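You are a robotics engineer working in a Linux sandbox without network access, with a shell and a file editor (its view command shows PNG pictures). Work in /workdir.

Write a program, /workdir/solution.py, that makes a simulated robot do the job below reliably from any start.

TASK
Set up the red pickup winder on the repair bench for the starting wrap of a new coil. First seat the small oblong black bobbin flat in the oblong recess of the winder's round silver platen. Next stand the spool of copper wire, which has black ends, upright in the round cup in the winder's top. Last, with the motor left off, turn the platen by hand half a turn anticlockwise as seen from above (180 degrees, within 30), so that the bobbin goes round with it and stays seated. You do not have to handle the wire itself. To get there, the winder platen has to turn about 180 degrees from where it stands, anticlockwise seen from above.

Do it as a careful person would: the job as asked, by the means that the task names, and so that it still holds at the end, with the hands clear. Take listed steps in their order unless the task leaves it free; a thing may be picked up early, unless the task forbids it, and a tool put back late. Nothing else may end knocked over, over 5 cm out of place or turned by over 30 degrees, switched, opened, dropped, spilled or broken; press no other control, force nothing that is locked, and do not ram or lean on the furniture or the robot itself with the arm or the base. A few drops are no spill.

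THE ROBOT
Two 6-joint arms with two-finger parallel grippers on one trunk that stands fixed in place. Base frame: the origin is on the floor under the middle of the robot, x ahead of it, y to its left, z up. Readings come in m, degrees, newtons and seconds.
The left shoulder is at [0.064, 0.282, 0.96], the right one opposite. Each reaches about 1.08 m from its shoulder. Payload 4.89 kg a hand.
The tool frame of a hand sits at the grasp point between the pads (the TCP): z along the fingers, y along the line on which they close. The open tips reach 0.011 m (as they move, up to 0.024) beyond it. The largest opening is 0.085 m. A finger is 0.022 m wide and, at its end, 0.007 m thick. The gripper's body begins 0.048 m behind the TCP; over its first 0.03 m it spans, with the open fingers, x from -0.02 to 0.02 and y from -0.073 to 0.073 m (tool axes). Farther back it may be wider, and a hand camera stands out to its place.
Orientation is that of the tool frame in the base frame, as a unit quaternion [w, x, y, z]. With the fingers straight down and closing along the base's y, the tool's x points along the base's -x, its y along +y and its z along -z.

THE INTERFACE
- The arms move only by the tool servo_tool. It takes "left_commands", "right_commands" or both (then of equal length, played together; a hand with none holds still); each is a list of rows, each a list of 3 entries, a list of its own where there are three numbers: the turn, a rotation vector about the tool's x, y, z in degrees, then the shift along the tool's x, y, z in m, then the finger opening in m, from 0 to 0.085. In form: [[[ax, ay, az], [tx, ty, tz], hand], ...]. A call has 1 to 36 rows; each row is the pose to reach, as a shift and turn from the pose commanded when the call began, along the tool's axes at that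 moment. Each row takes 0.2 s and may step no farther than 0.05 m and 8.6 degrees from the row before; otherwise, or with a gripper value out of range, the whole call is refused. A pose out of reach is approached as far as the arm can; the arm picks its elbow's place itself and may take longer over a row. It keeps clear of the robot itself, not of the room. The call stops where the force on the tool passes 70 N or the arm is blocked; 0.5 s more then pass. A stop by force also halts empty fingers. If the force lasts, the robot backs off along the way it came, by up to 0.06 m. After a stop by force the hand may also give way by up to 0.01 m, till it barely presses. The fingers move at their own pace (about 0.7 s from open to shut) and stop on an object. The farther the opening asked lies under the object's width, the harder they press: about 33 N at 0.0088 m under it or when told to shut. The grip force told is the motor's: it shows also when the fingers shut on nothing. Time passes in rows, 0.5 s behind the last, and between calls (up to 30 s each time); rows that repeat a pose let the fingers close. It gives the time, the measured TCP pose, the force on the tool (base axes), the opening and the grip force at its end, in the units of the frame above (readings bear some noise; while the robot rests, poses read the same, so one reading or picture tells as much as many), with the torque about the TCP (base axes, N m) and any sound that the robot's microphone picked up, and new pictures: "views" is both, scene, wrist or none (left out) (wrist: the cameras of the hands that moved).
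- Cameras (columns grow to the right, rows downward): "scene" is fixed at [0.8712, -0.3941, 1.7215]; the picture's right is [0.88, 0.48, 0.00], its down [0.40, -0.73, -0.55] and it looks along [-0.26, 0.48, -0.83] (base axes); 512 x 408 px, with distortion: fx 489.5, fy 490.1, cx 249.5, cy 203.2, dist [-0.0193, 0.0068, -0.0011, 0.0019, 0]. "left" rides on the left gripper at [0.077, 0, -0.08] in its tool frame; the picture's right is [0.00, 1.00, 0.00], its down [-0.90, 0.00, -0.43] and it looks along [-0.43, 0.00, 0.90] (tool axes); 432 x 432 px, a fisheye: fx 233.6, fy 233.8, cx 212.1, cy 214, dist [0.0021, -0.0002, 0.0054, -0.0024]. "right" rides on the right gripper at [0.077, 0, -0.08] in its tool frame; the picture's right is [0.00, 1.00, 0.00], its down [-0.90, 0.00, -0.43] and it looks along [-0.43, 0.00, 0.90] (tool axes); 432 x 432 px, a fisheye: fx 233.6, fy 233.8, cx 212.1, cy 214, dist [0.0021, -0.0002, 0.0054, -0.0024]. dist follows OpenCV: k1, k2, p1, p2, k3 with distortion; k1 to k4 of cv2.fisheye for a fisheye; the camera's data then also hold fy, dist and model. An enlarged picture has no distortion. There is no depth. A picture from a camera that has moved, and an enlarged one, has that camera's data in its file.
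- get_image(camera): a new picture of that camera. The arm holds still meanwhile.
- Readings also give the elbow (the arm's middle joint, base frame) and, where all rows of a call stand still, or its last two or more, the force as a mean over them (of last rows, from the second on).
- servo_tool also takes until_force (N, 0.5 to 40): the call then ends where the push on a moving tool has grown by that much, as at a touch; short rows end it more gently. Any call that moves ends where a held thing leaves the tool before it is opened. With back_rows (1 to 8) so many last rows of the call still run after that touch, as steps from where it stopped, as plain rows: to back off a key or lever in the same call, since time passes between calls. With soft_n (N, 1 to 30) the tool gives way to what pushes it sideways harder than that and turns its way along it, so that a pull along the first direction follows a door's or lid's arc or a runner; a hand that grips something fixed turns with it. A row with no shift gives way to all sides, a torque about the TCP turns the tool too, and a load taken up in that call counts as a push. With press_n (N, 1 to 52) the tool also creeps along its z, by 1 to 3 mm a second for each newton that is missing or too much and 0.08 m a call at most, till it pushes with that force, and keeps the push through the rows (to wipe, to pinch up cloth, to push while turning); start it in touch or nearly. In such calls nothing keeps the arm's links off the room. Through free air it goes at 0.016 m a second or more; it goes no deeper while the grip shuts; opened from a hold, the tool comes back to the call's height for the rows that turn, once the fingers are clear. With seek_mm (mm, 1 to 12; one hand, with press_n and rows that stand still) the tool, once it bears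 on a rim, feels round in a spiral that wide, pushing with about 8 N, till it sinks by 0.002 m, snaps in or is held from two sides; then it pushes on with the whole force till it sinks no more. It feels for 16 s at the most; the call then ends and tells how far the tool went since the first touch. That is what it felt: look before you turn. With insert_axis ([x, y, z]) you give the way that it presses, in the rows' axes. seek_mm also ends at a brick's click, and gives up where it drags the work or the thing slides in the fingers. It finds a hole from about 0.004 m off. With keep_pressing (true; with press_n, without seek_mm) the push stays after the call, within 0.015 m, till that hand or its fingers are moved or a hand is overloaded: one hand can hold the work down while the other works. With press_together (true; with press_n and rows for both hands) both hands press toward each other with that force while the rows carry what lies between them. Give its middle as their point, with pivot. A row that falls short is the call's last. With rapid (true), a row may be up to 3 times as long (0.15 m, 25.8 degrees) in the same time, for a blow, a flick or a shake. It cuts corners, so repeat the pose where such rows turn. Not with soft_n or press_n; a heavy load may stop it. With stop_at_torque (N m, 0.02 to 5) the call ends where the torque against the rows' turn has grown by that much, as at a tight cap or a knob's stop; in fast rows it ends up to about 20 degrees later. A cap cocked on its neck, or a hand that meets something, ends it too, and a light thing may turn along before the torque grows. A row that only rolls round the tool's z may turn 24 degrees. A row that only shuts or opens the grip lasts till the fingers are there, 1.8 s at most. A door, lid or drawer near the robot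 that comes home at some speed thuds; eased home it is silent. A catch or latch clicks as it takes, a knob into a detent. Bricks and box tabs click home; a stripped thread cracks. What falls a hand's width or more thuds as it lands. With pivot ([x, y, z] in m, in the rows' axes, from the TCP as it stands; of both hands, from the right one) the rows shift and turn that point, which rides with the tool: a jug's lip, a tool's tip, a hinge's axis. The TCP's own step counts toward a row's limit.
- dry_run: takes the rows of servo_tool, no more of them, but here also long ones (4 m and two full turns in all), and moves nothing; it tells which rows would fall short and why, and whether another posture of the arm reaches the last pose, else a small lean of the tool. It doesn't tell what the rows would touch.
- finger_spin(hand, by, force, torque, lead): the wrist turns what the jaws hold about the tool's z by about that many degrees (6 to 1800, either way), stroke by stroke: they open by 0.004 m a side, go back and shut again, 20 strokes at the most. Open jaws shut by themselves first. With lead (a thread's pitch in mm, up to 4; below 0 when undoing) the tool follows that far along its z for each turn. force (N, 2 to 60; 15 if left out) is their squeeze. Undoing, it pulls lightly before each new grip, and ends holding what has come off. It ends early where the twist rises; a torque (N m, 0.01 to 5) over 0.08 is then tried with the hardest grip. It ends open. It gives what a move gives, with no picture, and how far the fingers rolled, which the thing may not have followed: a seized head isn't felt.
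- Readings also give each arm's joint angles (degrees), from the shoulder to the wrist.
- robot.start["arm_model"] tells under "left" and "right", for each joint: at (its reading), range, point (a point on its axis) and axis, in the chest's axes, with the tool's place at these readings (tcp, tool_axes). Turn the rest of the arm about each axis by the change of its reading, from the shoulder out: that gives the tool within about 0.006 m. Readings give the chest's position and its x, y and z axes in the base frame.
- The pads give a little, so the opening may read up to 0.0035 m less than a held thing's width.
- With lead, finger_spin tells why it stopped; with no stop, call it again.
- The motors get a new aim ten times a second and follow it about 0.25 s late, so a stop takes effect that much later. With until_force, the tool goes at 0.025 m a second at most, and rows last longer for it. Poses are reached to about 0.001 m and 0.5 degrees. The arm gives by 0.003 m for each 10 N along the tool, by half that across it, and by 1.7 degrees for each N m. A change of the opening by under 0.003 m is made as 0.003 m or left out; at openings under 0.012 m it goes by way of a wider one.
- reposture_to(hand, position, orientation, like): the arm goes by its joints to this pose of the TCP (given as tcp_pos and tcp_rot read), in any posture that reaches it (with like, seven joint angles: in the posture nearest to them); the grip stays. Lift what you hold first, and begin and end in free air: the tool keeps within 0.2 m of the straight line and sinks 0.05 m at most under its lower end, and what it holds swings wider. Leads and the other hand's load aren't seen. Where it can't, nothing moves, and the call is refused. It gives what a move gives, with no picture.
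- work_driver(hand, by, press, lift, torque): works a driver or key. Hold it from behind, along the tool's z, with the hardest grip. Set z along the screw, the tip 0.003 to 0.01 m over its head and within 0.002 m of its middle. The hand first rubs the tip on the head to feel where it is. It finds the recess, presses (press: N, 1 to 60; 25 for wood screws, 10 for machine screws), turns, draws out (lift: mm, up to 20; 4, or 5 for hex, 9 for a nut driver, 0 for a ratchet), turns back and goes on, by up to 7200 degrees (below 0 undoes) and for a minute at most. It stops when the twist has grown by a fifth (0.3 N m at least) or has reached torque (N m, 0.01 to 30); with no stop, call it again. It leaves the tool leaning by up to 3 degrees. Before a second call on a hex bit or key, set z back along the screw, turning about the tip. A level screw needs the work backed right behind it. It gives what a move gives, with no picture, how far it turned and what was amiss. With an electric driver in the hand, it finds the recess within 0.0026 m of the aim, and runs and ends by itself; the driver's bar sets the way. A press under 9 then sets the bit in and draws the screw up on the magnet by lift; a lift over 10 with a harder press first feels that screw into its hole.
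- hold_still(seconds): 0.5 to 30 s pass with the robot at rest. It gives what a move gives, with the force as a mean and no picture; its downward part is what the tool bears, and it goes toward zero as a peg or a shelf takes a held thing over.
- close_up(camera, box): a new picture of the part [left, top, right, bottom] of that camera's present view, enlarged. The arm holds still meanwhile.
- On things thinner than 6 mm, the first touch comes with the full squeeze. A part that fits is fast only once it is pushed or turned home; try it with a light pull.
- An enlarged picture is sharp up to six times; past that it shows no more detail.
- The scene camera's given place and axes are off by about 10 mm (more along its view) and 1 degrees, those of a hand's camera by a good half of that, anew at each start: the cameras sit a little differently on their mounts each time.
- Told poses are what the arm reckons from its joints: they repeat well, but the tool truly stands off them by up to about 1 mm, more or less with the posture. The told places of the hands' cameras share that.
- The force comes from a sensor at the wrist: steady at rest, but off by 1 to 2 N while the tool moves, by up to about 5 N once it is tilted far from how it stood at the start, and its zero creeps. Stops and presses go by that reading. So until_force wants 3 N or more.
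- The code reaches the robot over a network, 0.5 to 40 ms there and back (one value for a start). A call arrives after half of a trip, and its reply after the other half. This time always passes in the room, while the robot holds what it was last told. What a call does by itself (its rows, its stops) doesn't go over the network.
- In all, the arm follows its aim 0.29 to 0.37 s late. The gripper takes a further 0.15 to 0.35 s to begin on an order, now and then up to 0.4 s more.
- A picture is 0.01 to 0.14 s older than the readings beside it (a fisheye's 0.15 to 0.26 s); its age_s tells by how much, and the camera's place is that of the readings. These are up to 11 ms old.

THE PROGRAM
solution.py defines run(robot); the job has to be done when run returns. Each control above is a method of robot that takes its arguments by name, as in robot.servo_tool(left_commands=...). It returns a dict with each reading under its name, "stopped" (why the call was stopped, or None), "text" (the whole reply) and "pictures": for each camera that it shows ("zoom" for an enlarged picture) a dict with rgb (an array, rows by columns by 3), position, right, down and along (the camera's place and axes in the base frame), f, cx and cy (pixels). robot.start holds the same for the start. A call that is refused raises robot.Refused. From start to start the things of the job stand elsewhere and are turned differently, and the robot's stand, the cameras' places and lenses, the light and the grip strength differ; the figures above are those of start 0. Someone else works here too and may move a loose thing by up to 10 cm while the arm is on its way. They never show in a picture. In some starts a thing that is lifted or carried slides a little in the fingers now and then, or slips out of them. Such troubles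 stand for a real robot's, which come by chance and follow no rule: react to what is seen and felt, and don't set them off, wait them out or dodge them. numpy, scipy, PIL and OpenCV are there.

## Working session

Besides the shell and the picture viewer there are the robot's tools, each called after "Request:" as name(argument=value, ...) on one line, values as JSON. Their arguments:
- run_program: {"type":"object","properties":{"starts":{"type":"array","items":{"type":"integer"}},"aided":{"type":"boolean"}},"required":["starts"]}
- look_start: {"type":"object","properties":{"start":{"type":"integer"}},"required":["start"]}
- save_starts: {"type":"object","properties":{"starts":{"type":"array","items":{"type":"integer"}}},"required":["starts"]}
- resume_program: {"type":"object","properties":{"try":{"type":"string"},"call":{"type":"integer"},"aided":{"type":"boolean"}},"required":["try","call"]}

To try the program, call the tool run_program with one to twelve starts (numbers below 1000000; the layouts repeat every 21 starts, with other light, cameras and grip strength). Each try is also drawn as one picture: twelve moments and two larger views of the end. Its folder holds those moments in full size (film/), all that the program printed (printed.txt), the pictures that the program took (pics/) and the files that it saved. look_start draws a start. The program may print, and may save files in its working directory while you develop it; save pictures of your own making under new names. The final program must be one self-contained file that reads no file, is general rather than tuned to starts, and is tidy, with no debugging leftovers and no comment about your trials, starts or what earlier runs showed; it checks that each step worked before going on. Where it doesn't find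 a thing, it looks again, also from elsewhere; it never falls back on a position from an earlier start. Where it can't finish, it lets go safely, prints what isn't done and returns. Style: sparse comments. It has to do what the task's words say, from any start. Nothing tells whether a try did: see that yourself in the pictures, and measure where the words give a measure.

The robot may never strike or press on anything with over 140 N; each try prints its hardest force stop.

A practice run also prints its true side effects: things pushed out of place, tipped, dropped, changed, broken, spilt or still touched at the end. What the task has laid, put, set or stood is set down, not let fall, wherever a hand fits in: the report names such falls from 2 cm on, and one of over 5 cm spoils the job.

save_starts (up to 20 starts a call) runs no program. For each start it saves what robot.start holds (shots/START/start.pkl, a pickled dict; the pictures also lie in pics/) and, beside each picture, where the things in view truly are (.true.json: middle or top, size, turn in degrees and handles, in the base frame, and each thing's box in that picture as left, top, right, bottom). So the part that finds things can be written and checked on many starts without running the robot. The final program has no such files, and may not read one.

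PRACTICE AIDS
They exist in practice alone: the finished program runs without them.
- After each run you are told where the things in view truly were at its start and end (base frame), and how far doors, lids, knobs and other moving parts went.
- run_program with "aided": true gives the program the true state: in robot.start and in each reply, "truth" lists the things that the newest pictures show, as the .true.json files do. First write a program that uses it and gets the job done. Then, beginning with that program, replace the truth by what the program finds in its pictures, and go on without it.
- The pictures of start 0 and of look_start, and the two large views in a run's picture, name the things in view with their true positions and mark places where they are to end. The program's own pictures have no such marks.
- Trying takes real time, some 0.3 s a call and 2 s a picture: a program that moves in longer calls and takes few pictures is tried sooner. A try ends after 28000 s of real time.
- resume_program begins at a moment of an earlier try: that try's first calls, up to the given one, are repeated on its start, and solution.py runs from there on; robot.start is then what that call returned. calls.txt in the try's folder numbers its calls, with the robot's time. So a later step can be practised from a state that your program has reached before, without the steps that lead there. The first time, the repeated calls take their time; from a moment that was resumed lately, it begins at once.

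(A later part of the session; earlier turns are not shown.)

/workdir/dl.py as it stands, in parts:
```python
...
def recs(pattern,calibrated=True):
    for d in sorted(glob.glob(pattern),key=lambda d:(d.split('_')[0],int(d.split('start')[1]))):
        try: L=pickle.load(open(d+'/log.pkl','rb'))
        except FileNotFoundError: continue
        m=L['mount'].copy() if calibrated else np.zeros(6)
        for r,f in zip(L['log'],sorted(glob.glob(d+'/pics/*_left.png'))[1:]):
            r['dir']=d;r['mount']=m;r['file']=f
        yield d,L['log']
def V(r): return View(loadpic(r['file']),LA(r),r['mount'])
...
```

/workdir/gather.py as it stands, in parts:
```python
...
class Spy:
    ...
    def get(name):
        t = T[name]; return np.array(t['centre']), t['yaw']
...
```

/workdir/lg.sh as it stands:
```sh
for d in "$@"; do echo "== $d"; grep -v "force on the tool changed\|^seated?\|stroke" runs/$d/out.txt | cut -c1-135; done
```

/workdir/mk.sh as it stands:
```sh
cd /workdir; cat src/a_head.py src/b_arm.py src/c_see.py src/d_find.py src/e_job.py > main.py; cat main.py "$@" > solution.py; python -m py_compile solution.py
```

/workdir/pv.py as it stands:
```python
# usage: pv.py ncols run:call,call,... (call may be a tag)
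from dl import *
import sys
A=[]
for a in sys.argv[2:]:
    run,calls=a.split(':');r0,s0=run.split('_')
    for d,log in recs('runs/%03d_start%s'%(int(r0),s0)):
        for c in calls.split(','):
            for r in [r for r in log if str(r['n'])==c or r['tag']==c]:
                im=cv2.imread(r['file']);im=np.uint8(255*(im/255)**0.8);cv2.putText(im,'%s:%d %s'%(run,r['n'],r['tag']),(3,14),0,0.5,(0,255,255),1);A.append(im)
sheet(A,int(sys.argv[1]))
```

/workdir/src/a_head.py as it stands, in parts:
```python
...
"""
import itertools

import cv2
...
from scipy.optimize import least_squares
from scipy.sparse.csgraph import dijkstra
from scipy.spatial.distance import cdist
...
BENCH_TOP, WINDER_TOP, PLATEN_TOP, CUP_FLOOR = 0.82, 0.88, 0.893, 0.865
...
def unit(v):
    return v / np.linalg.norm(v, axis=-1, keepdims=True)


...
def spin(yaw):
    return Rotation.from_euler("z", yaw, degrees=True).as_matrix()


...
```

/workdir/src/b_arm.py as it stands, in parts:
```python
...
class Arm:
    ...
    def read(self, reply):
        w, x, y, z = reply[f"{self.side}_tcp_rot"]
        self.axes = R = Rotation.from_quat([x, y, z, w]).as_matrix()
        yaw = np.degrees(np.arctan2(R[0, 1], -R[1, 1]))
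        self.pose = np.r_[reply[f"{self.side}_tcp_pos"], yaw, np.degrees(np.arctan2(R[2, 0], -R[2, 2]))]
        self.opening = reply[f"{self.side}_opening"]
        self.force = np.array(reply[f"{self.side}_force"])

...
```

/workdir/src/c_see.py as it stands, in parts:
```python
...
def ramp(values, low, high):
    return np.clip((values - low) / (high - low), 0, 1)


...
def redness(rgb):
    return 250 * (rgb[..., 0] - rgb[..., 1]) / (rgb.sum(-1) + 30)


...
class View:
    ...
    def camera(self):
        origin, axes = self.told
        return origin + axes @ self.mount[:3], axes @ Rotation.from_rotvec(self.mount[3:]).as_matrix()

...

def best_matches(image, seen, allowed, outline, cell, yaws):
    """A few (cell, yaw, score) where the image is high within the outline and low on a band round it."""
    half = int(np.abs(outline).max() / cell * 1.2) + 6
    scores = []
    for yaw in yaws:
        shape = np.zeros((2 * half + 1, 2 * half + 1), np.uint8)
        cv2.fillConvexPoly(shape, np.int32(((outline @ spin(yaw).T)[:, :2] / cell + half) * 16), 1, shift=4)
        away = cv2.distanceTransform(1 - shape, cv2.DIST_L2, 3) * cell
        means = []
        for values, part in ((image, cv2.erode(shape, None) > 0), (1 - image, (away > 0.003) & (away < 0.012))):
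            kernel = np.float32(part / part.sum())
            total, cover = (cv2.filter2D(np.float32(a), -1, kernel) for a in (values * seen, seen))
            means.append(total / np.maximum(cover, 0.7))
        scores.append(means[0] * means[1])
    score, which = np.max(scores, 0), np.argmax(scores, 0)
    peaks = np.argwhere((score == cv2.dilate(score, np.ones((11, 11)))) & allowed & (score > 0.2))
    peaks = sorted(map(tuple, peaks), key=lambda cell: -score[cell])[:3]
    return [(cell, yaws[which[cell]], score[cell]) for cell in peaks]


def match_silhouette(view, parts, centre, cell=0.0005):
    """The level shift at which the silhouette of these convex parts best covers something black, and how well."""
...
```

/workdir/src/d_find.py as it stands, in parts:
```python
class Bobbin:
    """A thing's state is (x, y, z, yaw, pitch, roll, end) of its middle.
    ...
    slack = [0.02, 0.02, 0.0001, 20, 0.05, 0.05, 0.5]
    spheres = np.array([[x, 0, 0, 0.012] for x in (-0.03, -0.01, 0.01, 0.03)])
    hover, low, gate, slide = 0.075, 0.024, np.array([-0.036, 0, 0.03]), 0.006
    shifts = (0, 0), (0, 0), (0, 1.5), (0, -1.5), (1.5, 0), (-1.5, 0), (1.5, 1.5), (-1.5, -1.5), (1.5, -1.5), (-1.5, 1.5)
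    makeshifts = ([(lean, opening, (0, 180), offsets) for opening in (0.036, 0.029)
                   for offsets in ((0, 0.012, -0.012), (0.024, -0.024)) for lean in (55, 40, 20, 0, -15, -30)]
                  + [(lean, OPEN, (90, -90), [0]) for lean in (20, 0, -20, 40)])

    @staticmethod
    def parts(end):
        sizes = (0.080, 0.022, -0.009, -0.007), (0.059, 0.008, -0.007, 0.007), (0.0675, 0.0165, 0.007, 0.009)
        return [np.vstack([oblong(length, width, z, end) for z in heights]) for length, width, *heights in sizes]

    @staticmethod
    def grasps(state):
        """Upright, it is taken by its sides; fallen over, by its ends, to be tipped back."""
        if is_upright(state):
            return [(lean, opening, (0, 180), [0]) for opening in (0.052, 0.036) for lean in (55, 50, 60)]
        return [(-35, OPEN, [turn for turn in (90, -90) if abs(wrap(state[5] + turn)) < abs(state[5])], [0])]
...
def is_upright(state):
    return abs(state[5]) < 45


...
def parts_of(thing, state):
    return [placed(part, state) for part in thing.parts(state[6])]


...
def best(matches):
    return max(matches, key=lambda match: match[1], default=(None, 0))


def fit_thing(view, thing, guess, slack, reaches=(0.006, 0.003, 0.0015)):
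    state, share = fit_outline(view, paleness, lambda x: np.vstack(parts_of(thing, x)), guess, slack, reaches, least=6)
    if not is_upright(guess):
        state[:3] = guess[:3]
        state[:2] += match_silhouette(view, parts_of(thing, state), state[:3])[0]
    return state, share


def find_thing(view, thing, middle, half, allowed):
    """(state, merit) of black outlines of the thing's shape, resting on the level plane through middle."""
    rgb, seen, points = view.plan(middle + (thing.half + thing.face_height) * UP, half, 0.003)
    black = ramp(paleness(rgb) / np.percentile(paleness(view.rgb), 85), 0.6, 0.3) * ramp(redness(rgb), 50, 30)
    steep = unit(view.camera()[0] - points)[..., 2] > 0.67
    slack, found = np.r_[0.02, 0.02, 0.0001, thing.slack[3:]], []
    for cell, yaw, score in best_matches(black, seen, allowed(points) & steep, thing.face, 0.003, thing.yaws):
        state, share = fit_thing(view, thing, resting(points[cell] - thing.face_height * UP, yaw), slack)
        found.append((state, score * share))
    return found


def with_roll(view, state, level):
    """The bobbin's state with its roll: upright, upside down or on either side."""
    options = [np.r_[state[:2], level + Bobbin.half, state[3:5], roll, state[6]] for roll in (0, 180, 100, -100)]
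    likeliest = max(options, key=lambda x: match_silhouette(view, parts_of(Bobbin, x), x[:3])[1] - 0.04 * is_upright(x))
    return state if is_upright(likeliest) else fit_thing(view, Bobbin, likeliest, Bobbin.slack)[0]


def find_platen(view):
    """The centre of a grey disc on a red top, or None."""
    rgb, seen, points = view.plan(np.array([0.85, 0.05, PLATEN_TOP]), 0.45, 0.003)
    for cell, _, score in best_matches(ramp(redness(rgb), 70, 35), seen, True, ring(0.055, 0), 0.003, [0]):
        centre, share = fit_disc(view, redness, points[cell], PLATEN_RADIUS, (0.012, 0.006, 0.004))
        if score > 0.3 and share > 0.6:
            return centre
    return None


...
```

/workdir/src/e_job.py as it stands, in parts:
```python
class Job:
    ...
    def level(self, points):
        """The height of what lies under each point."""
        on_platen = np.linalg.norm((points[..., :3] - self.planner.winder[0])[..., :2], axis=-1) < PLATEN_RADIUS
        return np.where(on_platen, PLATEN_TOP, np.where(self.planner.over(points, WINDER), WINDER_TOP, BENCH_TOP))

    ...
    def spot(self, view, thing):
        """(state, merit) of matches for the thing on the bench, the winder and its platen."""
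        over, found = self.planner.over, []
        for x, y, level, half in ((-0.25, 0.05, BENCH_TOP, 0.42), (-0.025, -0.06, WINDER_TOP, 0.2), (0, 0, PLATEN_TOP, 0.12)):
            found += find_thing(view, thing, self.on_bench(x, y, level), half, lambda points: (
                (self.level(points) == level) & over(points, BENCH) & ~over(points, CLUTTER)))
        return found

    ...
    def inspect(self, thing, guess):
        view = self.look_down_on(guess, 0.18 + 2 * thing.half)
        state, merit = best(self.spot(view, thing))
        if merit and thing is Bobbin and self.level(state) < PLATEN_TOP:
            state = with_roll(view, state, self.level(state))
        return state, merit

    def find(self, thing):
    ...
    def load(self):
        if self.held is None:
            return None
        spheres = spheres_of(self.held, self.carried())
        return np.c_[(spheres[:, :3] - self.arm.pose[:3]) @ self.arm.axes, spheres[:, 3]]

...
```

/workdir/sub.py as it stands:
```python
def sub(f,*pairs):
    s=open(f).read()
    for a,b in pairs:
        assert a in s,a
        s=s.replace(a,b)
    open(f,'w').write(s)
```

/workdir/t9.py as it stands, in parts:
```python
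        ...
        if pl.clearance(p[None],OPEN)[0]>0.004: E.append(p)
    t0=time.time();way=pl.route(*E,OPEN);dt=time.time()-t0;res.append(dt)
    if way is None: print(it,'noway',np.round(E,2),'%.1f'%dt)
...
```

Request:
run_program(starts=[1,14], aided=true)

```text
start 1: the program ran to its end; ended at 481 s after 167 calls; force stops 0; side effects: none; picture: runs/019_start1/film.png
truly, at the start (base frame, m): pickup bobbin middle [0.495, 0.109, 0.829], turned -105.0 degrees; winder platen recess top [0.95, 0.075, 0.893], turned -90.0 degrees; copper wire spool middle [0.711, -0.103, 0.847], turned -108.0 degrees; winder spool cup top [0.975, -0.075, 0.865], turned -90.0 degrees; winder platen middle [0.95, 0.075, 0.89], turned to -0.0 degrees (shut 0.0, open 360.0); cable tester test button middle [0.708, 0.282, 0.868], slid to -0.0 (shut 0.0, open 0.002); green patch cable middle [0.612, 0.289, 0.823]; rechargeable aa cell middle [0.721, 0.207, 0.848], turned -90.0 degrees; cable tester middle [0.73, 0.32, 0.842], turned -90.0 degrees; rechargeable aa cell middle [0.721, 0.171, 0.848], turned -90.0 degrees; yellow patch cable second jack middle [0.59, 0.16, 0.827], turned -1.0 degrees; yellow patch cable first jack middle [0.635, 0.16, 0.827], turned -1.0 degrees; green patch cable second jack middle [0.59, 0.41, 0.827], turned -179.0 degrees; green patch cable first jack middle [0.635, 0.41, 0.827], turned -1.0 degrees; alkaline aa cell middle [0.721, 0.135, 0.848], turned -90.0 degrees; el eighty-four valve middle [0.769, 0.178, 0.86], turned -90.0 degrees
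truly, at the end (base frame, m): pickup bobbin middle [0.949, 0.074, 0.902], turned 90.0 degrees; winder platen recess top [0.95, 0.075, 0.893], turned -90.0 degrees; copper wire spool middle [0.711, -0.103, 0.847], turned -108.0 degrees; winder spool cup top [0.975, -0.075, 0.865], turned -90.0 degrees; winder platen middle [0.95, 0.075, 0.89], turned to 0.0 degrees (shut 0.0, open 360.0); yellow patch cable second jack middle [0.59, 0.16, 0.827], turned -1.0 degrees; cable tester test button middle [0.708, 0.282, 0.868], slid to -0.0 (shut 0.0, open 0.002); yellow patch cable first jack middle [0.635, 0.16, 0.827], turned -1.0 degrees; green patch cable middle [0.612, 0.289, 0.823]; rechargeable aa cell middle [0.721, 0.207, 0.848], turned -90.0 degrees; rechargeable aa cell middle [0.721, 0.171, 0.848], turned -90.0 degrees; alkaline aa cell middle [0.721, 0.135, 0.848], turned -90.0 degrees; nine volt battery middle [0.721, 0.099, 0.846], turned -90.0 degrees; six v six valve middle [0.769, 0.149, 0.865], turned -90.0 degrees; el eighty-four valve middle [0.769, 0.178, 0.86], turned -90.0 degrees; yellow patch cable middle [0.612, 0.038, 0.823]
truly, parts that move: winder platen turns from 0 (shut) to 360 (open) degrees: -0 at the start, -0 to -0 on the way, 0 at the end; cable tester test button slides from 0 (shut) to 2 (open) mm: -0 at the start, -0 to -0 on the way, -0 at the end; pickup winder reset button slides from 0 (shut) to 2 (open) mm: -0 at the start, -0 to -0 on the way, -0 at the end; pickup winder speed knob turns from 0 (shut) to 270 (open) degrees: 0 at the start, 0 to 0 on the way, 0 at the end; valve tester test button slides from 0 (shut) to 2 (open) mm: -0 at the start, -0 to -0 on the way, -0 at the end; pickup winder run switch turns from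 -7 (shut) to 7 (open) degrees: -7 at the start, -7 to -7 on the way, -7 at the end; valve tester needle turns from 0 (shut) to 84 (open) degrees: 0 at the start, 0 to 0 on the way, 0 at the end; component tester test button slides from 0 (shut) to 2 (open) mm: -0 at the start, -0 to -0 on the way, -0 at the end

start 14: the program ran to its end; ended at 611 s after 212 calls; force stops 0; side effects: none; picture: runs/019_start14/film.png
truly, at the start (base frame, m): pickup bobbin middle [0.365, 0.025, 0.829], turned -159.0 degrees; winder platen recess top [0.9, 0.075, 0.893], turned -90.0 degrees; copper wire spool middle [0.525, -0.097, 0.847], turned -145.0 degrees; winder spool cup top [0.925, -0.075, 0.865], turned -90.0 degrees; winder platen middle [0.9, 0.075, 0.89], turned to -0.0 degrees (shut 0.0, open 360.0); cable tester test button middle [0.658, 0.282, 0.868], slid to -0.0 (shut 0.0, open 0.002); yellow patch cable second jack middle [0.54, 0.16, 0.827], turned -1.0 degrees; yellow patch cable first jack middle [0.585, 0.16, 0.827], turned -1.0 degrees; green patch cable middle [0.562, 0.289, 0.823]; rechargeable aa cell middle [0.671, 0.207, 0.848], turned -90.0 degrees; rechargeable aa cell middle [0.671, 0.171, 0.848], turned -90.0 degrees; alkaline aa cell middle [0.671, 0.135, 0.848], turned -90.0 degrees; nine volt battery middle [0.671, 0.099, 0.846], turned -90.0 degrees; el eighty-four valve middle [0.719, 0.178, 0.86], turned -90.0 degrees; six v six valve middle [0.719, 0.149, 0.865], turned -90.0 degrees; cable tester middle [0.68, 0.32, 0.842], turned -90.0 degrees
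truly, at the end (base frame, m): pickup bobbin middle [0.9, 0.075, 0.902], turned -90.0 degrees; winder platen recess top [0.9, 0.075, 0.893], turned -90.0 degrees; copper wire spool middle [0.525, -0.097, 0.847], turned -145.0 degrees; winder spool cup top [0.925, -0.075, 0.865], turned -90.0 degrees; winder platen middle [0.9, 0.075, 0.89], turned to 0.0 degrees (shut 0.0, open 360.0); cable tester test button middle [0.658, 0.282, 0.868], slid to -0.0 (shut 0.0, open 0.002); rechargeable aa cell middle [0.671, 0.207, 0.848], turned -90.0 degrees; yellow patch cable second jack middle [0.54, 0.16, 0.827], turned -1.0 degrees; rechargeable aa cell middle [0.671, 0.171, 0.848], turned -90.0 degrees; yellow patch cable first jack middle [0.585, 0.16, 0.827], turned -1.0 degrees; alkaline aa cell middle [0.671, 0.135, 0.848], turned -90.0 degrees; green patch cable middle [0.562, 0.289, 0.823]; six v six valve middle [0.719, 0.149, 0.865], turned -90.0 degrees; el eighty-four valve middle [0.719, 0.178, 0.86], turned -90.0 degrees; nine volt battery middle [0.671, 0.099, 0.846], turned -90.0 degrees; twelve ax seven valve middle [0.719, 0.207, 0.85], turned -90.0 degrees
truly, parts that move: winder platen turns from 0 (shut) to 360 (open) degrees: -0 at the start, -0 to -0 on the way, 0 at the end; cable tester test button slides from 0 (shut) to 2 (open) mm: -0 at the start, -0 to -0 on the way, -0 at the end; pickup winder reset button slides from 0 (shut) to 2 (open) mm: -0 at the start, -0 to -0 on the way, -0 at the end; pickup winder speed knob turns from 0 (shut) to 270 (open) degrees: 0 at the start, 0 to 0 on the way, 0 at the end; valve tester test button slides from 0 (shut) to 2 (open) mm: -0 at the start, -0 to -0 on the way, -0 at the end; pickup winder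 run switch turns from -7 (shut) to 7 (open) degrees: -7 at the start, -7 to -7 on the way, -7 at the end; valve tester needle turns from 0 (shut) to 84 (open) degrees: 0 at the start, 0 to 0 on the way, 0 at the end; component tester test button slides from 0 (shut) to 2 (open) mm: -0 at the start, -0 to -0 on the way, -0 at the end
```

```bash
cd /workdir; for s in 019_start1 019_start14; do sh lg.sh $s | head -60; done
```

```text
== 019_start1
[23] found spool roll -0 err [ 0.6 -0.5  0.8] dyaw 0.0 tilt 0 at [ 0.711 -0.103  0.847]
mount [ 3.4  2.2  5.5 -0.1  0.2  0.1] yaw 0.0 recess 270.5 [0.7 0.7] [ 0.4 -0. ] [-2. -0.]
[27] found bobbin roll -0 err [ 1.1 -0.8  0. ] dyaw 0.5 tilt 0 at [0.495 0.109 0.829]
[34] picked bobbin (90, 0, -35, 0.085) 165.0 0.0675
[36] touch: corner 815.5 bottom 826.3
[39] set aside
[41] spot bobbin 0.42
[43] spot bobbin 0.54
[45] spot bobbin 0.25
[47] spot bobbin 0.37
[49] spot bobbin 0.46
[53] spot bobbin 0.51
[55] spot bobbin 0.50
[58] spot bobbin 0.44
[60] spot bobbin 0.23
[62] spot bobbin 0.31
[64] spot bobbin 0.24
[64] found bobbin roll 100 err [ 1.4 -0.5 -1. ] dyaw -0.1 tilt 101 at [0.438 0.169 0.83 ]
[72] picked bobbin (180, 0, 20, 0.036) -115.0 0.018
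[74] touch: corner 824.7 bottom 819.8
[79] found bobbin roll -100 err [-0.4  1.1 -1. ] dyaw 0.8 tilt 101 at [0.42  0.029 0.83 ]
[86] picked bobbin (-90, 0, -35, 0.085) 55.0 0.0801
[88] touch: corner 820.9 bottom 823.2
[91] set aside
[93] found bobbin roll 180 err [0.1 1.3 0. ] dyaw 0.2 tilt 180 at [0.478 0.074 0.829]
TIPPED
[95] found bobbin roll 180 err [0.1 1.4 0. ] dyaw 0.1 tilt 180 at [0.478 0.074 0.829]
[102] picked bobbin (90, 0, -35, 0.085) -126.0 0.0801
[104] touch: corner 813.3 bottom 824.0
[107] set aside
[109] spot bobbin 0.60
[113] spot bobbin 0.57
[117] spot bobbin 0.57
[121] spot bobbin 0.60
[123] spot bobbin 0.43
[125] spot bobbin 0.46
[127] spot bobbin 0.40
[129] spot bobbin 0.21
[131] spot bobbin 0.28
[131] found bobbin roll -100 err [-0.3 -0.7 -1. ] dyaw 0.3 tilt 101 at [0.419 0.015 0.83 ]
[138] picked bobbin (90, 0, -35, 0.085) -125.0 0.0801
[140] touch: corner 813.4 bottom 832.4
[143] set aside
[145] found bobbin roll -0 err [ 0.4 -0.1 -0. ] dyaw 0.3 tilt 0 at [0.481 0.082 0.829]
[153] picked bobbin (180, 0, 55, 0.052) -41.0 0.0161
[154] hold -0.5 pitch 0.0 [ 13.6   0.9 -18.2] 0.0161 err [-0.  -0.3  0.2] dyaw 0.5 tilt 0 at [0.482 0.083 0.851]
[156] hold -0.2 pitch 0.0 [ 12.2   1.1 -18. ] 0.0161 err [0.8 0.5 0.1] dyaw 0.5 tilt 0 at [0.914 0.077 0.932]
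[159] touch: corner 900.5 bottom 896.4
[166] seated bobbin True err [1.7 1.7 0. ] dyaw 0.5 tilt 0 at [0.949 0.074 0.902]
Done.
platen 0.0 calls 167
== 019_start14
[23] found spool roll 0 err [-0.4  0.6  0.6] dyaw 0.0 tilt 0 at [ 0.525 -0.097  0.847]
mount [-4.6 -3.5  6.4  0.1 -0.2  0.2] yaw 0.1 recess 270.4 [0.1 1.1] [-0.1  0.2] [-2.2  0.6]
[27] found bobbin roll -0 err [-0.2  0.6 -0. ] dyaw 0.1 tilt 0 at [0.365 0.025 0.829]
[34] picked bobbin (-90, 0, -35, 0.085) -69.0 0.0676
[36] touch: corner 816.1 bottom 826.7
[39] set aside
[41] found bobbin roll -100 err [ 0.1  0.7 -1. ] dyaw -0.5 tilt 101 at [ 0.396 -0.041  0.83 ]
[48] picked bobbin (-90, 0, -35, 0.085) -70.0 0.08
[50] touch: corner 818.3 bottom 820.9
[53] set aside
[55] found bobbin roll 180 err [-0.8  1.1  0. ] dyaw -0.1 tilt 180 at [0.399 0.044 0.829]
TIPPED
[57] found bobbin roll 180 err [-0.7  1.3  0. ] dyaw -0.1 tilt 180 at [0.399 0.044 0.829]
[64] picked bobbin (90, 0, -35, 0.085) -100.0 0.08
[66] touch: corner 813.9 bottom 824.6
[69] set aside
[71] spot bobbin 0.22
[73] spot bobbin 0.43
[75] spot bobbin 0.40
[77] spot bobbin 0.47
[79] spot bobbin 0.44
[81] spot bobbin 0.30
[83] spot bobbin 0.31
[85] spot bobbin 0.14
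[88] spot bobbin 0.24
[90] spot bobbin 0.49
[90] found bobbin roll 100 err [-0.2  0.6 -1. ] dyaw 0.4 tilt 101 at [0.46  0.106 0.83 ]
With the bobbin: the fingers have not closed on it.
[103] spot bobbin 0.43
[105] spot bobbin 0.50
[107] spot bobbin 0.44
[109] spot bobbin 0.32
[111] spot bobbin 0.54
[113] spot bobbin 0.44
[117] spot bobbin 0.58
[119] spot bobbin 0.54
[122] spot bobbin 0.25
[124] spot bobbin 0.52
[124] found bobbin roll -100 err [-0.   0.7 -1. ] dyaw 0.0 tilt 101 at [0.436 0.186 0.83 ]
  [131] stop: stopped in row 8 (left hand): the held thing left the tool; the commanded pose is now the 
With the bobbin: stopped in row 8 (left hand): the held thing left the tool; the commanded pose is now the measured one.
[138] found bobbin roll 180 err [-0.3  0.6  0. ] dyaw -0.4 tilt 180 at [0.422 0.179 0.829]
[145] picked bobbin (90, 0, -35, 0.085) -99.0 0.08
[147] touch: corner 813.7 bottom 824.7
[150] set aside
[152] spot bobbin 0.32
[154] spot bobbin 0.14
[156] spot bobbin 0.39
[158] spot bobbin 0.59
[162] spot bobbin 0.44
[164] spot bobbin 0.18
[166] spot bobbin 0.45
[168] spot bobbin 0.38
[170] spot bobbin 0.35
[173] spot bobbin 0.23
[175] spot bobbin 0.52
[175] found bobbin roll 100 err [ 0.6  0.9 -1. ] dyaw 0.5 tilt 101 at [0.431 0.117 0.83 ]
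[182] picked bobbin (-90, 0, -35, 0.085) -97.0 0.08
[184] touch: corner 813.9 bottom 832.7
```

```bash
cd /workdir; python - <<'E'
from sub import sub
s=open('src/d_find.py').read()
a=s.index("def with_roll"); b=s.index("def find_platen")
s=s[:a]+'''def with_roll(view, state, merit, level):
    """Refines a match for the bobbin by how it lies: upright, upside down or on either side."""
    options = [np.r_[state[:2], level + Bobbin.half, state[3:5], roll, state[6]] for roll in (0, 180, 100, -100)]
    lying, score = best((x, match_silhouette(view, parts_of(Bobbin, x), x[:3])[1] + 0.04 * (x[5] != 0)) for x in options)
    return state if is_upright(lying) else fit_thing(view, Bobbin, lying, Bobbin.slack)[0], max(merit, score)


'''+s[b:]
open('src/d_find.py','w').write(s)
sub('src/e_job.py',("""        state, merit = best(self.spot(view, thing))
        if merit and thing is Bobbin and self.level(state) < PLATEN_TOP:
            state = with_roll(view, state, self.level(state))
        return state, merit
""","""        return best(with_roll(view, state, merit, self.level(state))
                    if thing is Bobbin and self.level(state) < PLATEN_TOP else (state, merit)
                    for state, merit in self.spot(view, thing))
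"""))
E
sh mk.sh; cat > t21.py <<'E'
from dl import *
import sys,time
np.set_printoptions(precision=1)
class R: pass
rb=R(); rb.start=pickle.load(open('shots/0/start.pkl','rb'))
for pat in sys.argv[1:]:
  for d,log in recs(pat):
    j=Job(rb);k=0
    for r in log:
        t=r['truth'].get(B)
        if r['tag'] in('inspect','find') and r['n']>26 and k<14:
            k+=1
            v=V(r);c=np.array(t['centre']);j.planner.winder=r['winder'];out=[]
            for st,m in j.spot(v,Bobbin):
                s2,m2=with_roll(v,st,0,j.level(st))
                out.append('%s%.2f/%.2f r%d'%('*' if np.linalg.norm((s2[:3]-c)[:2])<0.01 else '',m,m2,round(s2[5])))
            print(d[5:],r['n'],t['tilt'],'off %.2f'%np.linalg.norm((v.camera()[0]-c)[:2]),out)
E
OMP_NUM_THREADS=1 python t21.py 'runs/019_*' 'runs/017_start24' 2>&1
```

```text
019_start1 27 0 off 0.00 ['*0.99/0.90 r0', '0.31/0.49 r-100', '0.36/0.15 r100']
019_start1 41 101 off 0.02 ['*0.42/0.76 r100', '0.12/0.23 r100']
019_start1 53 101 off 0.01 ['*0.51/0.67 r100', '0.14/0.28 r100', '0.21/0.18 r-100']
019_start1 55 101 off 0.01 ['*0.50/0.65 r100', '0.15/0.19 r100', '0.12/0.11 r100']
019_start1 58 101 off 0.51 ['0.44/0.37 r-100', '0.32/0.19 r100', '0.34/0.39 r180']
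019_start1 60 101 off 0.46 ['0.23/0.25 r100', '0.15/0.12 r180', '0.23/0.34 r180', '0.04/0.12 r-100']
019_start1 62 101 off 0.29 ['0.31/0.19 r0', '0.30/0.18 r100', '0.25/0.20 r-100']
019_start1 64 101 off 0.28 ['0.24/0.18 r180', '0.24/0.19 r-100', '0.07/0.11 r-100']
019_start1 79 101 off 0.01 ['*0.63/0.72 r-100']
019_start1 93 180 off 0.01 ['*0.98/0.92 r180', '0.10/0.13 r-100']
019_start1 95 180 off 0.01 ['*0.98/0.92 r180', '0.32/0.44 r100', '0.06/0.13 r-100']
019_start1 109 101 off 0.00 ['*0.60/0.73 r-100']
019_start1 113 101 off 0.01 ['*0.57/0.70 r-100']
019_start1 117 101 off 0.01 ['*0.57/0.71 r-100']
019_start14 27 0 off 0.00 ['*0.94/0.88 r0']
019_start14 41 101 off 0.01 ['*0.81/0.66 r-100', '0.27/0.15 r180', '0.22/0.39 r-100']
019_start14 55 180 off 0.00 ['*0.91/0.87 r180', '0.22/0.47 r180', '0.11/0.08 r180']
019_start14 57 180 off 0.00 ['*0.91/0.85 r180', '0.13/0.12 r-100', '0.22/0.48 r180']
019_start14 71 101 off 0.00 ['0.15/0.14 r-100', '0.22/0.14 r100', '0.21/0.32 r180']
019_start14 83 101 off 0.02 ['0.20/0.16 r100', '0.31/0.18 r-100', '0.25/0.16 r100']
019_start14 85 101 off 0.21 ['0.14/0.27 r0', '0.09/0.20 r180', '0.13/0.24 r-100']
019_start14 88 101 off 0.50 ['0.24/0.28 r-100', '0.12/0.18 r180', '0.15/0.37 r-100']
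019_start14 90 101 off 0.01 ['*0.49/0.72 r100', '0.18/0.19 r100', '0.07/0.15 r100']
019_start14 103 101 off 0.09 ['*0.43/0.65 r-100', '0.21/0.31 r180', '0.10/0.14 r100']
019_start14 105 101 off 0.00 ['*0.50/0.69 r-100', '0.34/0.16 r100', '0.33/0.14 r100']
019_start14 117 101 off 0.01 ['*0.58/0.67 r-100', '0.47/0.16 r-100', '0.18/0.37 r-100']
019_start14 119 101 off 0.01 ['*0.54/0.64 r-100', '0.48/0.16 r-100', '0.17/0.16 r100']
019_start14 122 101 off 0.47 ['0.25/0.33 r180', '0.15/0.31 r180', '0.15/0.37 r-100']
017_start24 27 0 off 0.00 ['*0.95/0.88 r0', '0.29/0.41 r-100', '0.21/0.36 r100']
017_start24 41 0 off 0.06 ['0.19/0.20 r0', '0.14/0.14 r100', '0.14/0.24 r180', '0.15/0.13 r-100', '0.05/0.25 r180', '0.09/0.10 r180']
017_start24 54 0 off 0.52 ['0.26/0.38 r180', '0.16/0.29 r180', '0.15/0.39 r180']
017_start24 56 0 off 0.04 ['0.17/0.26 r180', '0.13/0.23 r180', '0.20/0.26 r180']
017_start24 58 0 off 0.27 ['0.22/0.13 r-100', '0.18/0.15 r-100', '0.13/0.15 r180']
017_start24 62 0 off 0.06 ['0.14/0.22 r180', '0.13/0.15 r100', '0.14/0.24 r180', '0.08/0.25 r180', '0.03/0.13 r180', '0.04/0.16 r100']
017_start24 75 0 off 0.51 ['0.31/0.37 r180', '0.21/0.21 r180', '0.16/0.29 r180']
017_start24 77 0 off 0.45 ['0.33/0.14 r-100']
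017_start24 79 0 off 0.04 ['0.16/0.26 r180', '0.11/0.23 r180', '0.23/0.26 r180']
017_start24 81 0 off 0.05 ['0.18/0.25 r180', '0.15/0.22 r-100', '0.12/0.16 r100', '0.28/0.18 r180']
017_start24 83 0 off 0.19 ['0.24/0.21 r180', '0.16/0.15 r180', '0.21/0.16 r100', '0.28/0.13 r180', '0.17/0.12 r100', '0.08/0.25 r-100', '0.15/0.07 r-100', '0.11/0.18 r180', '0.14/0.15 r-100']
017_start24 87 0 off 0.45 ['0.30/0.20 r-100', '0.22/0.17 r-100', '0.17/0.16 r180']
017_start24 89 0 off 0.48 ['0.14/0.19 r-100', '0.26/0.16 r-100', '0.13/0.11 r0']
017_start24 101 0 off 0.52 ['0.28/0.39 r180', '0.15/0.32 r180', '0.14/0.38 r-100']
```

```bash
cd /workdir; python pv.py 4 19_14:71,83,93,95,127,129,133,135
```

```text
(no output)
```

View /workdir/pics/a.png

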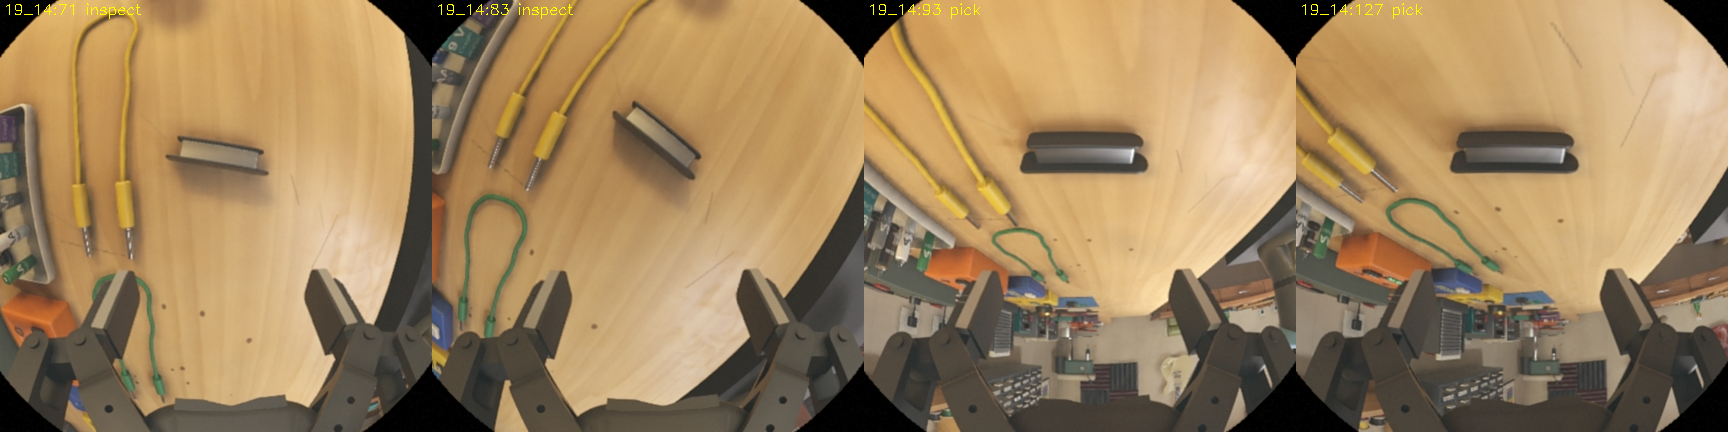

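```bash
cd /workdir; cat > t22.py <<'E'
from dl import *
import sys,main
np.set_printoptions(precision=1)
class R: pass
rb=R(); rb.start=pickle.load(open('shots/0/start.pkl','rb'))
bm=main.best_matches
def closed(k):
    return lambda image,*a: bm(cv2.morphologyEx(image,cv2.MORPH_CLOSE,cv2.getStructuringElement(cv2.MORPH_ELLIPSE,(k,k))) if k else image,*a)
for pat,thing,name in (('runs/019_start14',Bobbin,B),('runs/019_start1',Bobbin,B),('runs/017_start2[13]',Bobbin,B),('runs/017_start2[13]',Spool,S),('runs/016*',Spool,S)):
  for d,log in recs(pat):
    j=Job(rb);k=0;seen=collections.Counter() if 0 else {}
    for r in log:
        t=r['truth'].get(name)
        if r['tag'] in('inspect','find','guesses') and t:
            v=V(r);c=np.array(t['centre']);j.planner.winder=r['winder'];out=[]
            key=tuple(c.round(2))
            if np.linalg.norm((v.camera()[0]-c)[:2])>0.17 or seen.get(key,0)>2: continue
            seen[key]=seen.get(key,0)+1
            for k in (0,7):
                main.best_matches=closed(k);M=j.spot(v,thing)
                hit=lambda st:np.linalg.norm((st[:3]-c)[:2])<0.012
                out.append('%.2f (%.2f)'%(best(m for m in M if hit(m[0]))[1],best(m for m in M if not hit(m[0]))[1]))
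            print(d[5:],thing.name,r['n'],r['tag'],t['tilt'],*out)
E
OMP_NUM_THREADS=1 python t22.py 2>&1
```

```text
019_start14 bobbin 21 guesses 0 0.94 (0.23) 0.94 (0.35)
019_start14 bobbin 25 guesses 0 0.95 (0.24) 0.95 (0.24)
019_start14 bobbin 27 inspect 0 0.94 (0.00) 0.94 (0.00)
019_start14 bobbin 41 inspect 101 0.81 (0.27) 0.81 (0.23)
019_start14 bobbin 55 inspect 180 0.91 (0.22) 0.91 (0.23)
019_start14 bobbin 57 inspect 180 0.91 (0.22) 0.91 (0.22)
019_start14 bobbin 71 inspect 101 0.15 (0.22) 0.75 (0.25)
019_start14 bobbin 73 guesses 101 0.43 (0.23) 0.49 (0.31)
019_start14 bobbin 77 guesses 101 0.00 (0.47) 0.70 (0.30)
019_start14 bobbin 103 inspect 101 0.43 (0.21) 0.48 (0.25)
019_start14 bobbin 105 inspect 101 0.50 (0.34) 0.73 (0.39)
019_start14 bobbin 111 guesses 101 0.54 (0.25) 0.78 (0.25)
019_start14 bobbin 138 inspect 180 0.99 (0.33) 0.99 (0.33)
019_start14 bobbin 152 inspect 101 0.12 (0.32) 0.41 (0.21)
019_start14 bobbin 156 guesses 101 0.39 (0.23) 0.49 (0.26)
019_start14 bobbin 160 guesses 101 0.66 (0.38) 0.80 (0.37)
019_start14 bobbin 189 inspect 0 0.97 (0.20) 0.97 (0.20)
019_start1 bobbin 21 guesses 0 0.99 (0.27) 0.99 (0.27)
019_start1 bobbin 25 guesses 0 0.99 (0.30) 0.99 (0.29)
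019_start1 bobbin 27 inspect 0 0.99 (0.36) 0.99 (0.43)
019_start1 bobbin 41 inspect 101 0.42 (0.12) 0.57 (0.13)
019_start1 bobbin 47 guesses 101 0.37 (0.27) 0.69 (0.26)
019_start1 bobbin 53 inspect 101 0.51 (0.21) 0.77 (0.21)
019_start1 bobbin 79 inspect 101 0.63 (0.00) 0.79 (0.00)
019_start1 bobbin 93 inspect 180 0.98 (0.10) 0.98 (0.31)
019_start1 bobbin 95 inspect 180 0.98 (0.32) 0.98 (0.32)
019_start1 bobbin 109 inspect 101 0.60 (0.00) 0.79 (0.00)
019_start1 bobbin 111 guesses 101 0.73 (0.24) 0.83 (0.27)
019_start1 bobbin 113 inspect 101 0.57 (0.00) 0.78 (0.00)
019_start1 bobbin 145 inspect 0 1.00 (0.13) 1.00 (0.13)
017_start21 bobbin 21 guesses 0 0.97 (0.33) 0.97 (0.23)
017_start21 bobbin 25 guesses 0 0.98 (0.21) 0.98 (0.23)
017_start21 bobbin 27 find 0 1.00 (0.26) 1.00 (0.27)
017_start21 bobbin 80 find 0 0.00 (0.29) 0.00 (0.29)
017_start21 bobbin 82 find 0 0.00 (0.23) 0.00 (0.23)
017_start21 bobbin 92 find 0 0.00 (0.24) 0.00 (0.29)
017_start23 bobbin 27 find 0 0.98 (0.24) 0.98 (0.25)
017_start23 bobbin 43 find 14 0.64 (0.29) 0.00 (0.29)
017_start23 bobbin 45 find 14 0.76 (0.27) 0.00 (0.25)
017_start23 bobbin 61 find 0 0.74 (0.24) 0.70 (0.24)
017_start23 bobbin 65 find 0 0.75 (0.27) 0.71 (0.26)
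017_start23 bobbin 69 find 0 0.76 (0.26) 0.73 (0.29)
017_start21 spool 23 find 0 0.89 (0.14) 0.98 (0.16)
017_start21 spool 41 find 0 0.71 (0.12) 0.70 (0.12)
017_start21 spool 64 find 0 0.90 (0.00) 1.00 (0.12)
017_start21 spool 80 find 0 0.70 (0.19) 0.70 (0.19)
017_start21 spool 82 find 0 0.86 (0.22) 0.88 (0.22)
017_start21 spool 92 find 0 0.86 (0.21) 0.89 (0.21)
017_start23 spool 23 find 0 0.84 (0.00) 0.86 (0.00)
016_start3 spool 24 guesses 0 0.91 (0.15) 0.99 (0.15)
016_start3 spool 26 find 0 0.92 (0.07) 0.99 (0.07)
016_start3 spool 53 find 0 0.89 (0.08) 0.97 (0.06)
016_start7 spool 21 guesses 0 0.93 (0.18) 0.99 (0.14)
016_start7 spool 23 find 0 0.91 (0.24) 0.98 (0.26)
016_start7 spool 25 guesses 0 0.93 (0.21) 0.99 (0.17)
016_start14 spool 21 guesses 0 0.60 (0.20) 0.70 (0.20)
016_start14 spool 23 find 0 0.90 (0.19) 0.98 (0.18)
016_start14 spool 25 guesses 0 0.61 (0.21) 0.71 (0.21)
```

```bash
cd /workdir; python - <<'E'
from sub import sub
sub('src/c_see.py',("def best_matches(image, seen,","def best_matches(images, seen,"),
("where the image is high within","where one of the images is high within"),
("""    scores = []
    for yaw in yaws:
        shape""","""    scores = []
    for image, yaw in itertools.product(images, yaws):
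        shape"""),
("yaws[which[cell]]","yaws[which[cell] % len(yaws)]"))
sub('src/d_find.py',("best_matches(black, seen,","best_matches((black, filled), seen,"),
("""    steep = unit(""","""    filled = cv2.morphologyEx(black, cv2.MORPH_CLOSE, cv2.getStructuringElement(cv2.MORPH_ELLIPSE, (7, 7)))
    steep = unit("""),
("best_matches(ramp(redness(rgb), 70, 35), seen,","best_matches([ramp(redness(rgb), 70, 35)], seen,"))
sub('t22.py',("for k in (0,7):","for k in (0,):"),("main.best_matches=closed(k);","t0=time.time();"),("*out)","*out,'%.1fs'%(time.time()-t0))"),("import sys,main","import sys,main,time"),
("(('runs/019_start14',Bobbin,B),('runs/019_start1',Bobbin,B),('runs/017_start2[13]',Bobbin,B),('runs/017_start2[13]',Spool,S),('runs/016*',Spool,S))","(('runs/019_start14',Bobbin,B),('runs/017_start23',Bobbin,B),('runs/016_start14',Spool,S))"))
E
sh mk.sh; OMP_NUM_THREADS=1 python t22.py 2>&1
```

```text
019_start14 bobbin 21 guesses 0 0.94 (0.35) 7.5s
019_start14 bobbin 25 guesses 0 0.95 (0.24) 7.7s
019_start14 bobbin 27 inspect 0 0.94 (0.00) 6.5s
019_start14 bobbin 41 inspect 101 0.81 (0.27) 6.8s
019_start14 bobbin 55 inspect 180 0.91 (0.23) 7.5s
019_start14 bobbin 57 inspect 180 0.91 (0.22) 7.3s
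019_start14 bobbin 71 inspect 101 0.75 (0.23) 7.3s
019_start14 bobbin 73 guesses 101 0.49 (0.31) 7.4s
019_start14 bobbin 77 guesses 101 0.70 (0.30) 6.9s
019_start14 bobbin 103 inspect 101 0.48 (0.25) 7.2s
019_start14 bobbin 105 inspect 101 0.73 (0.34) 8.2s
019_start14 bobbin 111 guesses 101 0.78 (0.25) 8.5s
019_start14 bobbin 138 inspect 180 0.99 (0.33) 8.1s
019_start14 bobbin 152 inspect 101 0.41 (0.21) 7.5s
019_start14 bobbin 156 guesses 101 0.49 (0.26) 6.8s
019_start14 bobbin 160 guesses 101 0.80 (0.38) 7.1s
019_start14 bobbin 189 inspect 0 0.97 (0.20) 6.6s
017_start23 bobbin 27 find 0 0.98 (0.25) 6.6s
017_start23 bobbin 43 find 14 0.64 (0.29) 7.8s
017_start23 bobbin 45 find 14 0.76 (0.27) 7.8s
017_start23 bobbin 61 find 0 0.74 (0.24) 7.6s
017_start23 bobbin 65 find 0 0.75 (0.26) 8.0s
017_start23 bobbin 69 find 0 0.76 (0.22) 7.8s
016_start14 spool 21 guesses 0 0.70 (0.20) 0.7s
016_start14 spool 23 find 0 0.98 (0.19) 0.6s
016_start14 spool 25 guesses 0 0.71 (0.21) 0.6s
```

```bash
cd /workdir; python - <<'E'
from sub import sub
s=open('src/c_see.py').read()
a=s.index("    scores = []\n    for image, yaw"); b=s.index("    peaks = np.argwhere")
s=s[:a]+'''    layers, scores = np.float32([seen, *(image * seen for image in images)]), []
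    for yaw in yaws:
        shape = np.zeros((2 * half + 1, 2 * half + 1), np.uint8)
        cv2.fillConvexPoly(shape, np.int32(((outline @ spin(yaw).T)[:, :2] / cell + half) * 16), 1, shift=4)
        away = cv2.distanceTransform(1 - shape, cv2.DIST_L2, 3) * cell
        core, band = (fftconvolve(layers, np.float32([part / part.sum()]), "same", axes=(1, 2))
                      for part in (cv2.erode(shape, None), (away > 0.003) & (away < 0.012)))
        scores.append((core[1:] * (band[0] - band[1:])).max(0) / np.maximum(core[0], 0.7) / np.maximum(band[0], 0.7))
    score, which = np.max(scores, 0), np.argmax(scores, 0)
'''+s[b:]
s=s.replace("yaws[which[cell] % len(yaws)]","yaws[which[cell]]")
open('src/c_see.py','w').write(s)
sub('src/a_head.py',("from scipy.sparse","from scipy.signal import fftconvolve\nfrom scipy.sparse"))
E
sh mk.sh; OMP_NUM_THREADS=1 python -m cProfile -s tottime t22.py 2>&1 | head -45
```

```text
019_start14 bobbin 21 guesses 0 0.94 (0.35) 1.4s
019_start14 bobbin 25 guesses 0 0.95 (0.24) 1.1s
019_start14 bobbin 27 inspect 0 0.94 (0.00) 0.6s
019_start14 bobbin 41 inspect 101 0.82 (0.27) 1.3s
019_start14 bobbin 55 inspect 180 0.91 (0.11) 1.1s
019_start14 bobbin 57 inspect 180 0.91 (0.13) 1.0s
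019_start14 bobbin 71 inspect 101 0.75 (0.23) 1.4s
019_start14 bobbin 73 guesses 101 0.49 (0.31) 1.2s
019_start14 bobbin 77 guesses 101 0.72 (0.20) 1.4s
019_start14 bobbin 103 inspect 101 0.48 (0.25) 1.5s
019_start14 bobbin 105 inspect 101 0.73 (0.34) 1.2s
019_start14 bobbin 111 guesses 101 0.78 (0.22) 1.3s
019_start14 bobbin 138 inspect 180 0.99 (0.33) 1.5s
019_start14 bobbin 152 inspect 101 0.41 (0.12) 1.3s
019_start14 bobbin 156 guesses 101 0.49 (0.26) 1.2s
019_start14 bobbin 160 guesses 101 0.80 (0.38) 1.3s
019_start14 bobbin 189 inspect 0 0.97 (0.20) 1.2s
017_start23 bobbin 27 find 0 0.99 (0.11) 1.4s
017_start23 bobbin 43 find 14 0.00 (0.29) 2.9s
017_start23 bobbin 45 find 14 0.76 (0.27) 3.2s
017_start23 bobbin 61 find 0 0.74 (0.25) 2.7s
017_start23 bobbin 65 find 0 0.75 (0.21) 3.1s
017_start23 bobbin 69 find 0 0.76 (0.22) 2.5s
016_start14 spool 21 guesses 0 0.70 (0.20) 0.5s
016_start14 spool 23 find 0 0.98 (0.19) 0.4s
016_start14 spool 25 guesses 0 0.71 (0.21) 0.4s
         11974001 function calls (11946429 primitive calls) in 40.059 seconds

   Ordered by: internal time

   ncalls  tottime  percall  cumtime  percall filename:lineno(function)
   172513    4.159    0.000   13.889    0.000 main.py:303(oblong)
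   174076    3.452    0.000    4.484    0.000 main.py:80(spin)
     5004    2.581    0.001    2.581    0.001 {built-in method scipy.fft._pocketfft.pypocketfft.r2c}
     2502    2.578    0.001    2.578    0.001 {built-in method scipy.fft._pocketfft.pypocketfft.c2r}
   177536    2.512    0.000    5.535    0.000 main.py:298(ring)
    88766    2.403    0.000    2.858    0.000 main.py:563(placed)
   177681    1.460    0.000    1.671    0.000 shape_base.py:380(stack)
    32012    1.446    0.000    2.980    0.000 main.py:342(project)
    77142    1.144    0.000    1.144    0.000 {method 'reduce' of 'numpy.ufunc' objects}
    32012    0.652    0.000    0.922    0.000 _polynomial_impl.py:711(polyval)
    32829    0.633    0.000    0.633    0.000 main.py:338(camera)
    31443    0.595    0.000    0.793    0.000 _index_tricks_impl.py:344(__getitem__)
      234    0.592    0.003    0.957    0.004 main.py:193(over)
    30965    0.575    0.000   22.754    0.001 main.py:443(errors)
```

```bash
cd /workdir; python - <<'E'
from sub import sub
sub('src/a_head.py',("import itertools\n","import functools\nimport itertools\n"))
sub('src/d_find.py',("""    @staticmethod
    def parts(end):""","""    @staticmethod
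    @functools.lru_cache(8)
    def parts(end):"""))
E
sh mk.sh dev.py; cat > ss.sh <<'E'
for d in runs/$1_start*; do echo "$d: $(grep -c 'left the tool' $d/out.txt) slips, $(grep -c 'picked' $d/out.txt) picks, $(grep -c touch $d/out.txt) touches | $(grep '^With\|^While\|^Stopped' $d/out.txt | cut -c1-70 | sort | uniq -c | tr -s ' ' | tr '\n' ';') $(tail -2 $d/out.txt | tr '\n' ' ')"; done
E
```

```text
(no output)
```

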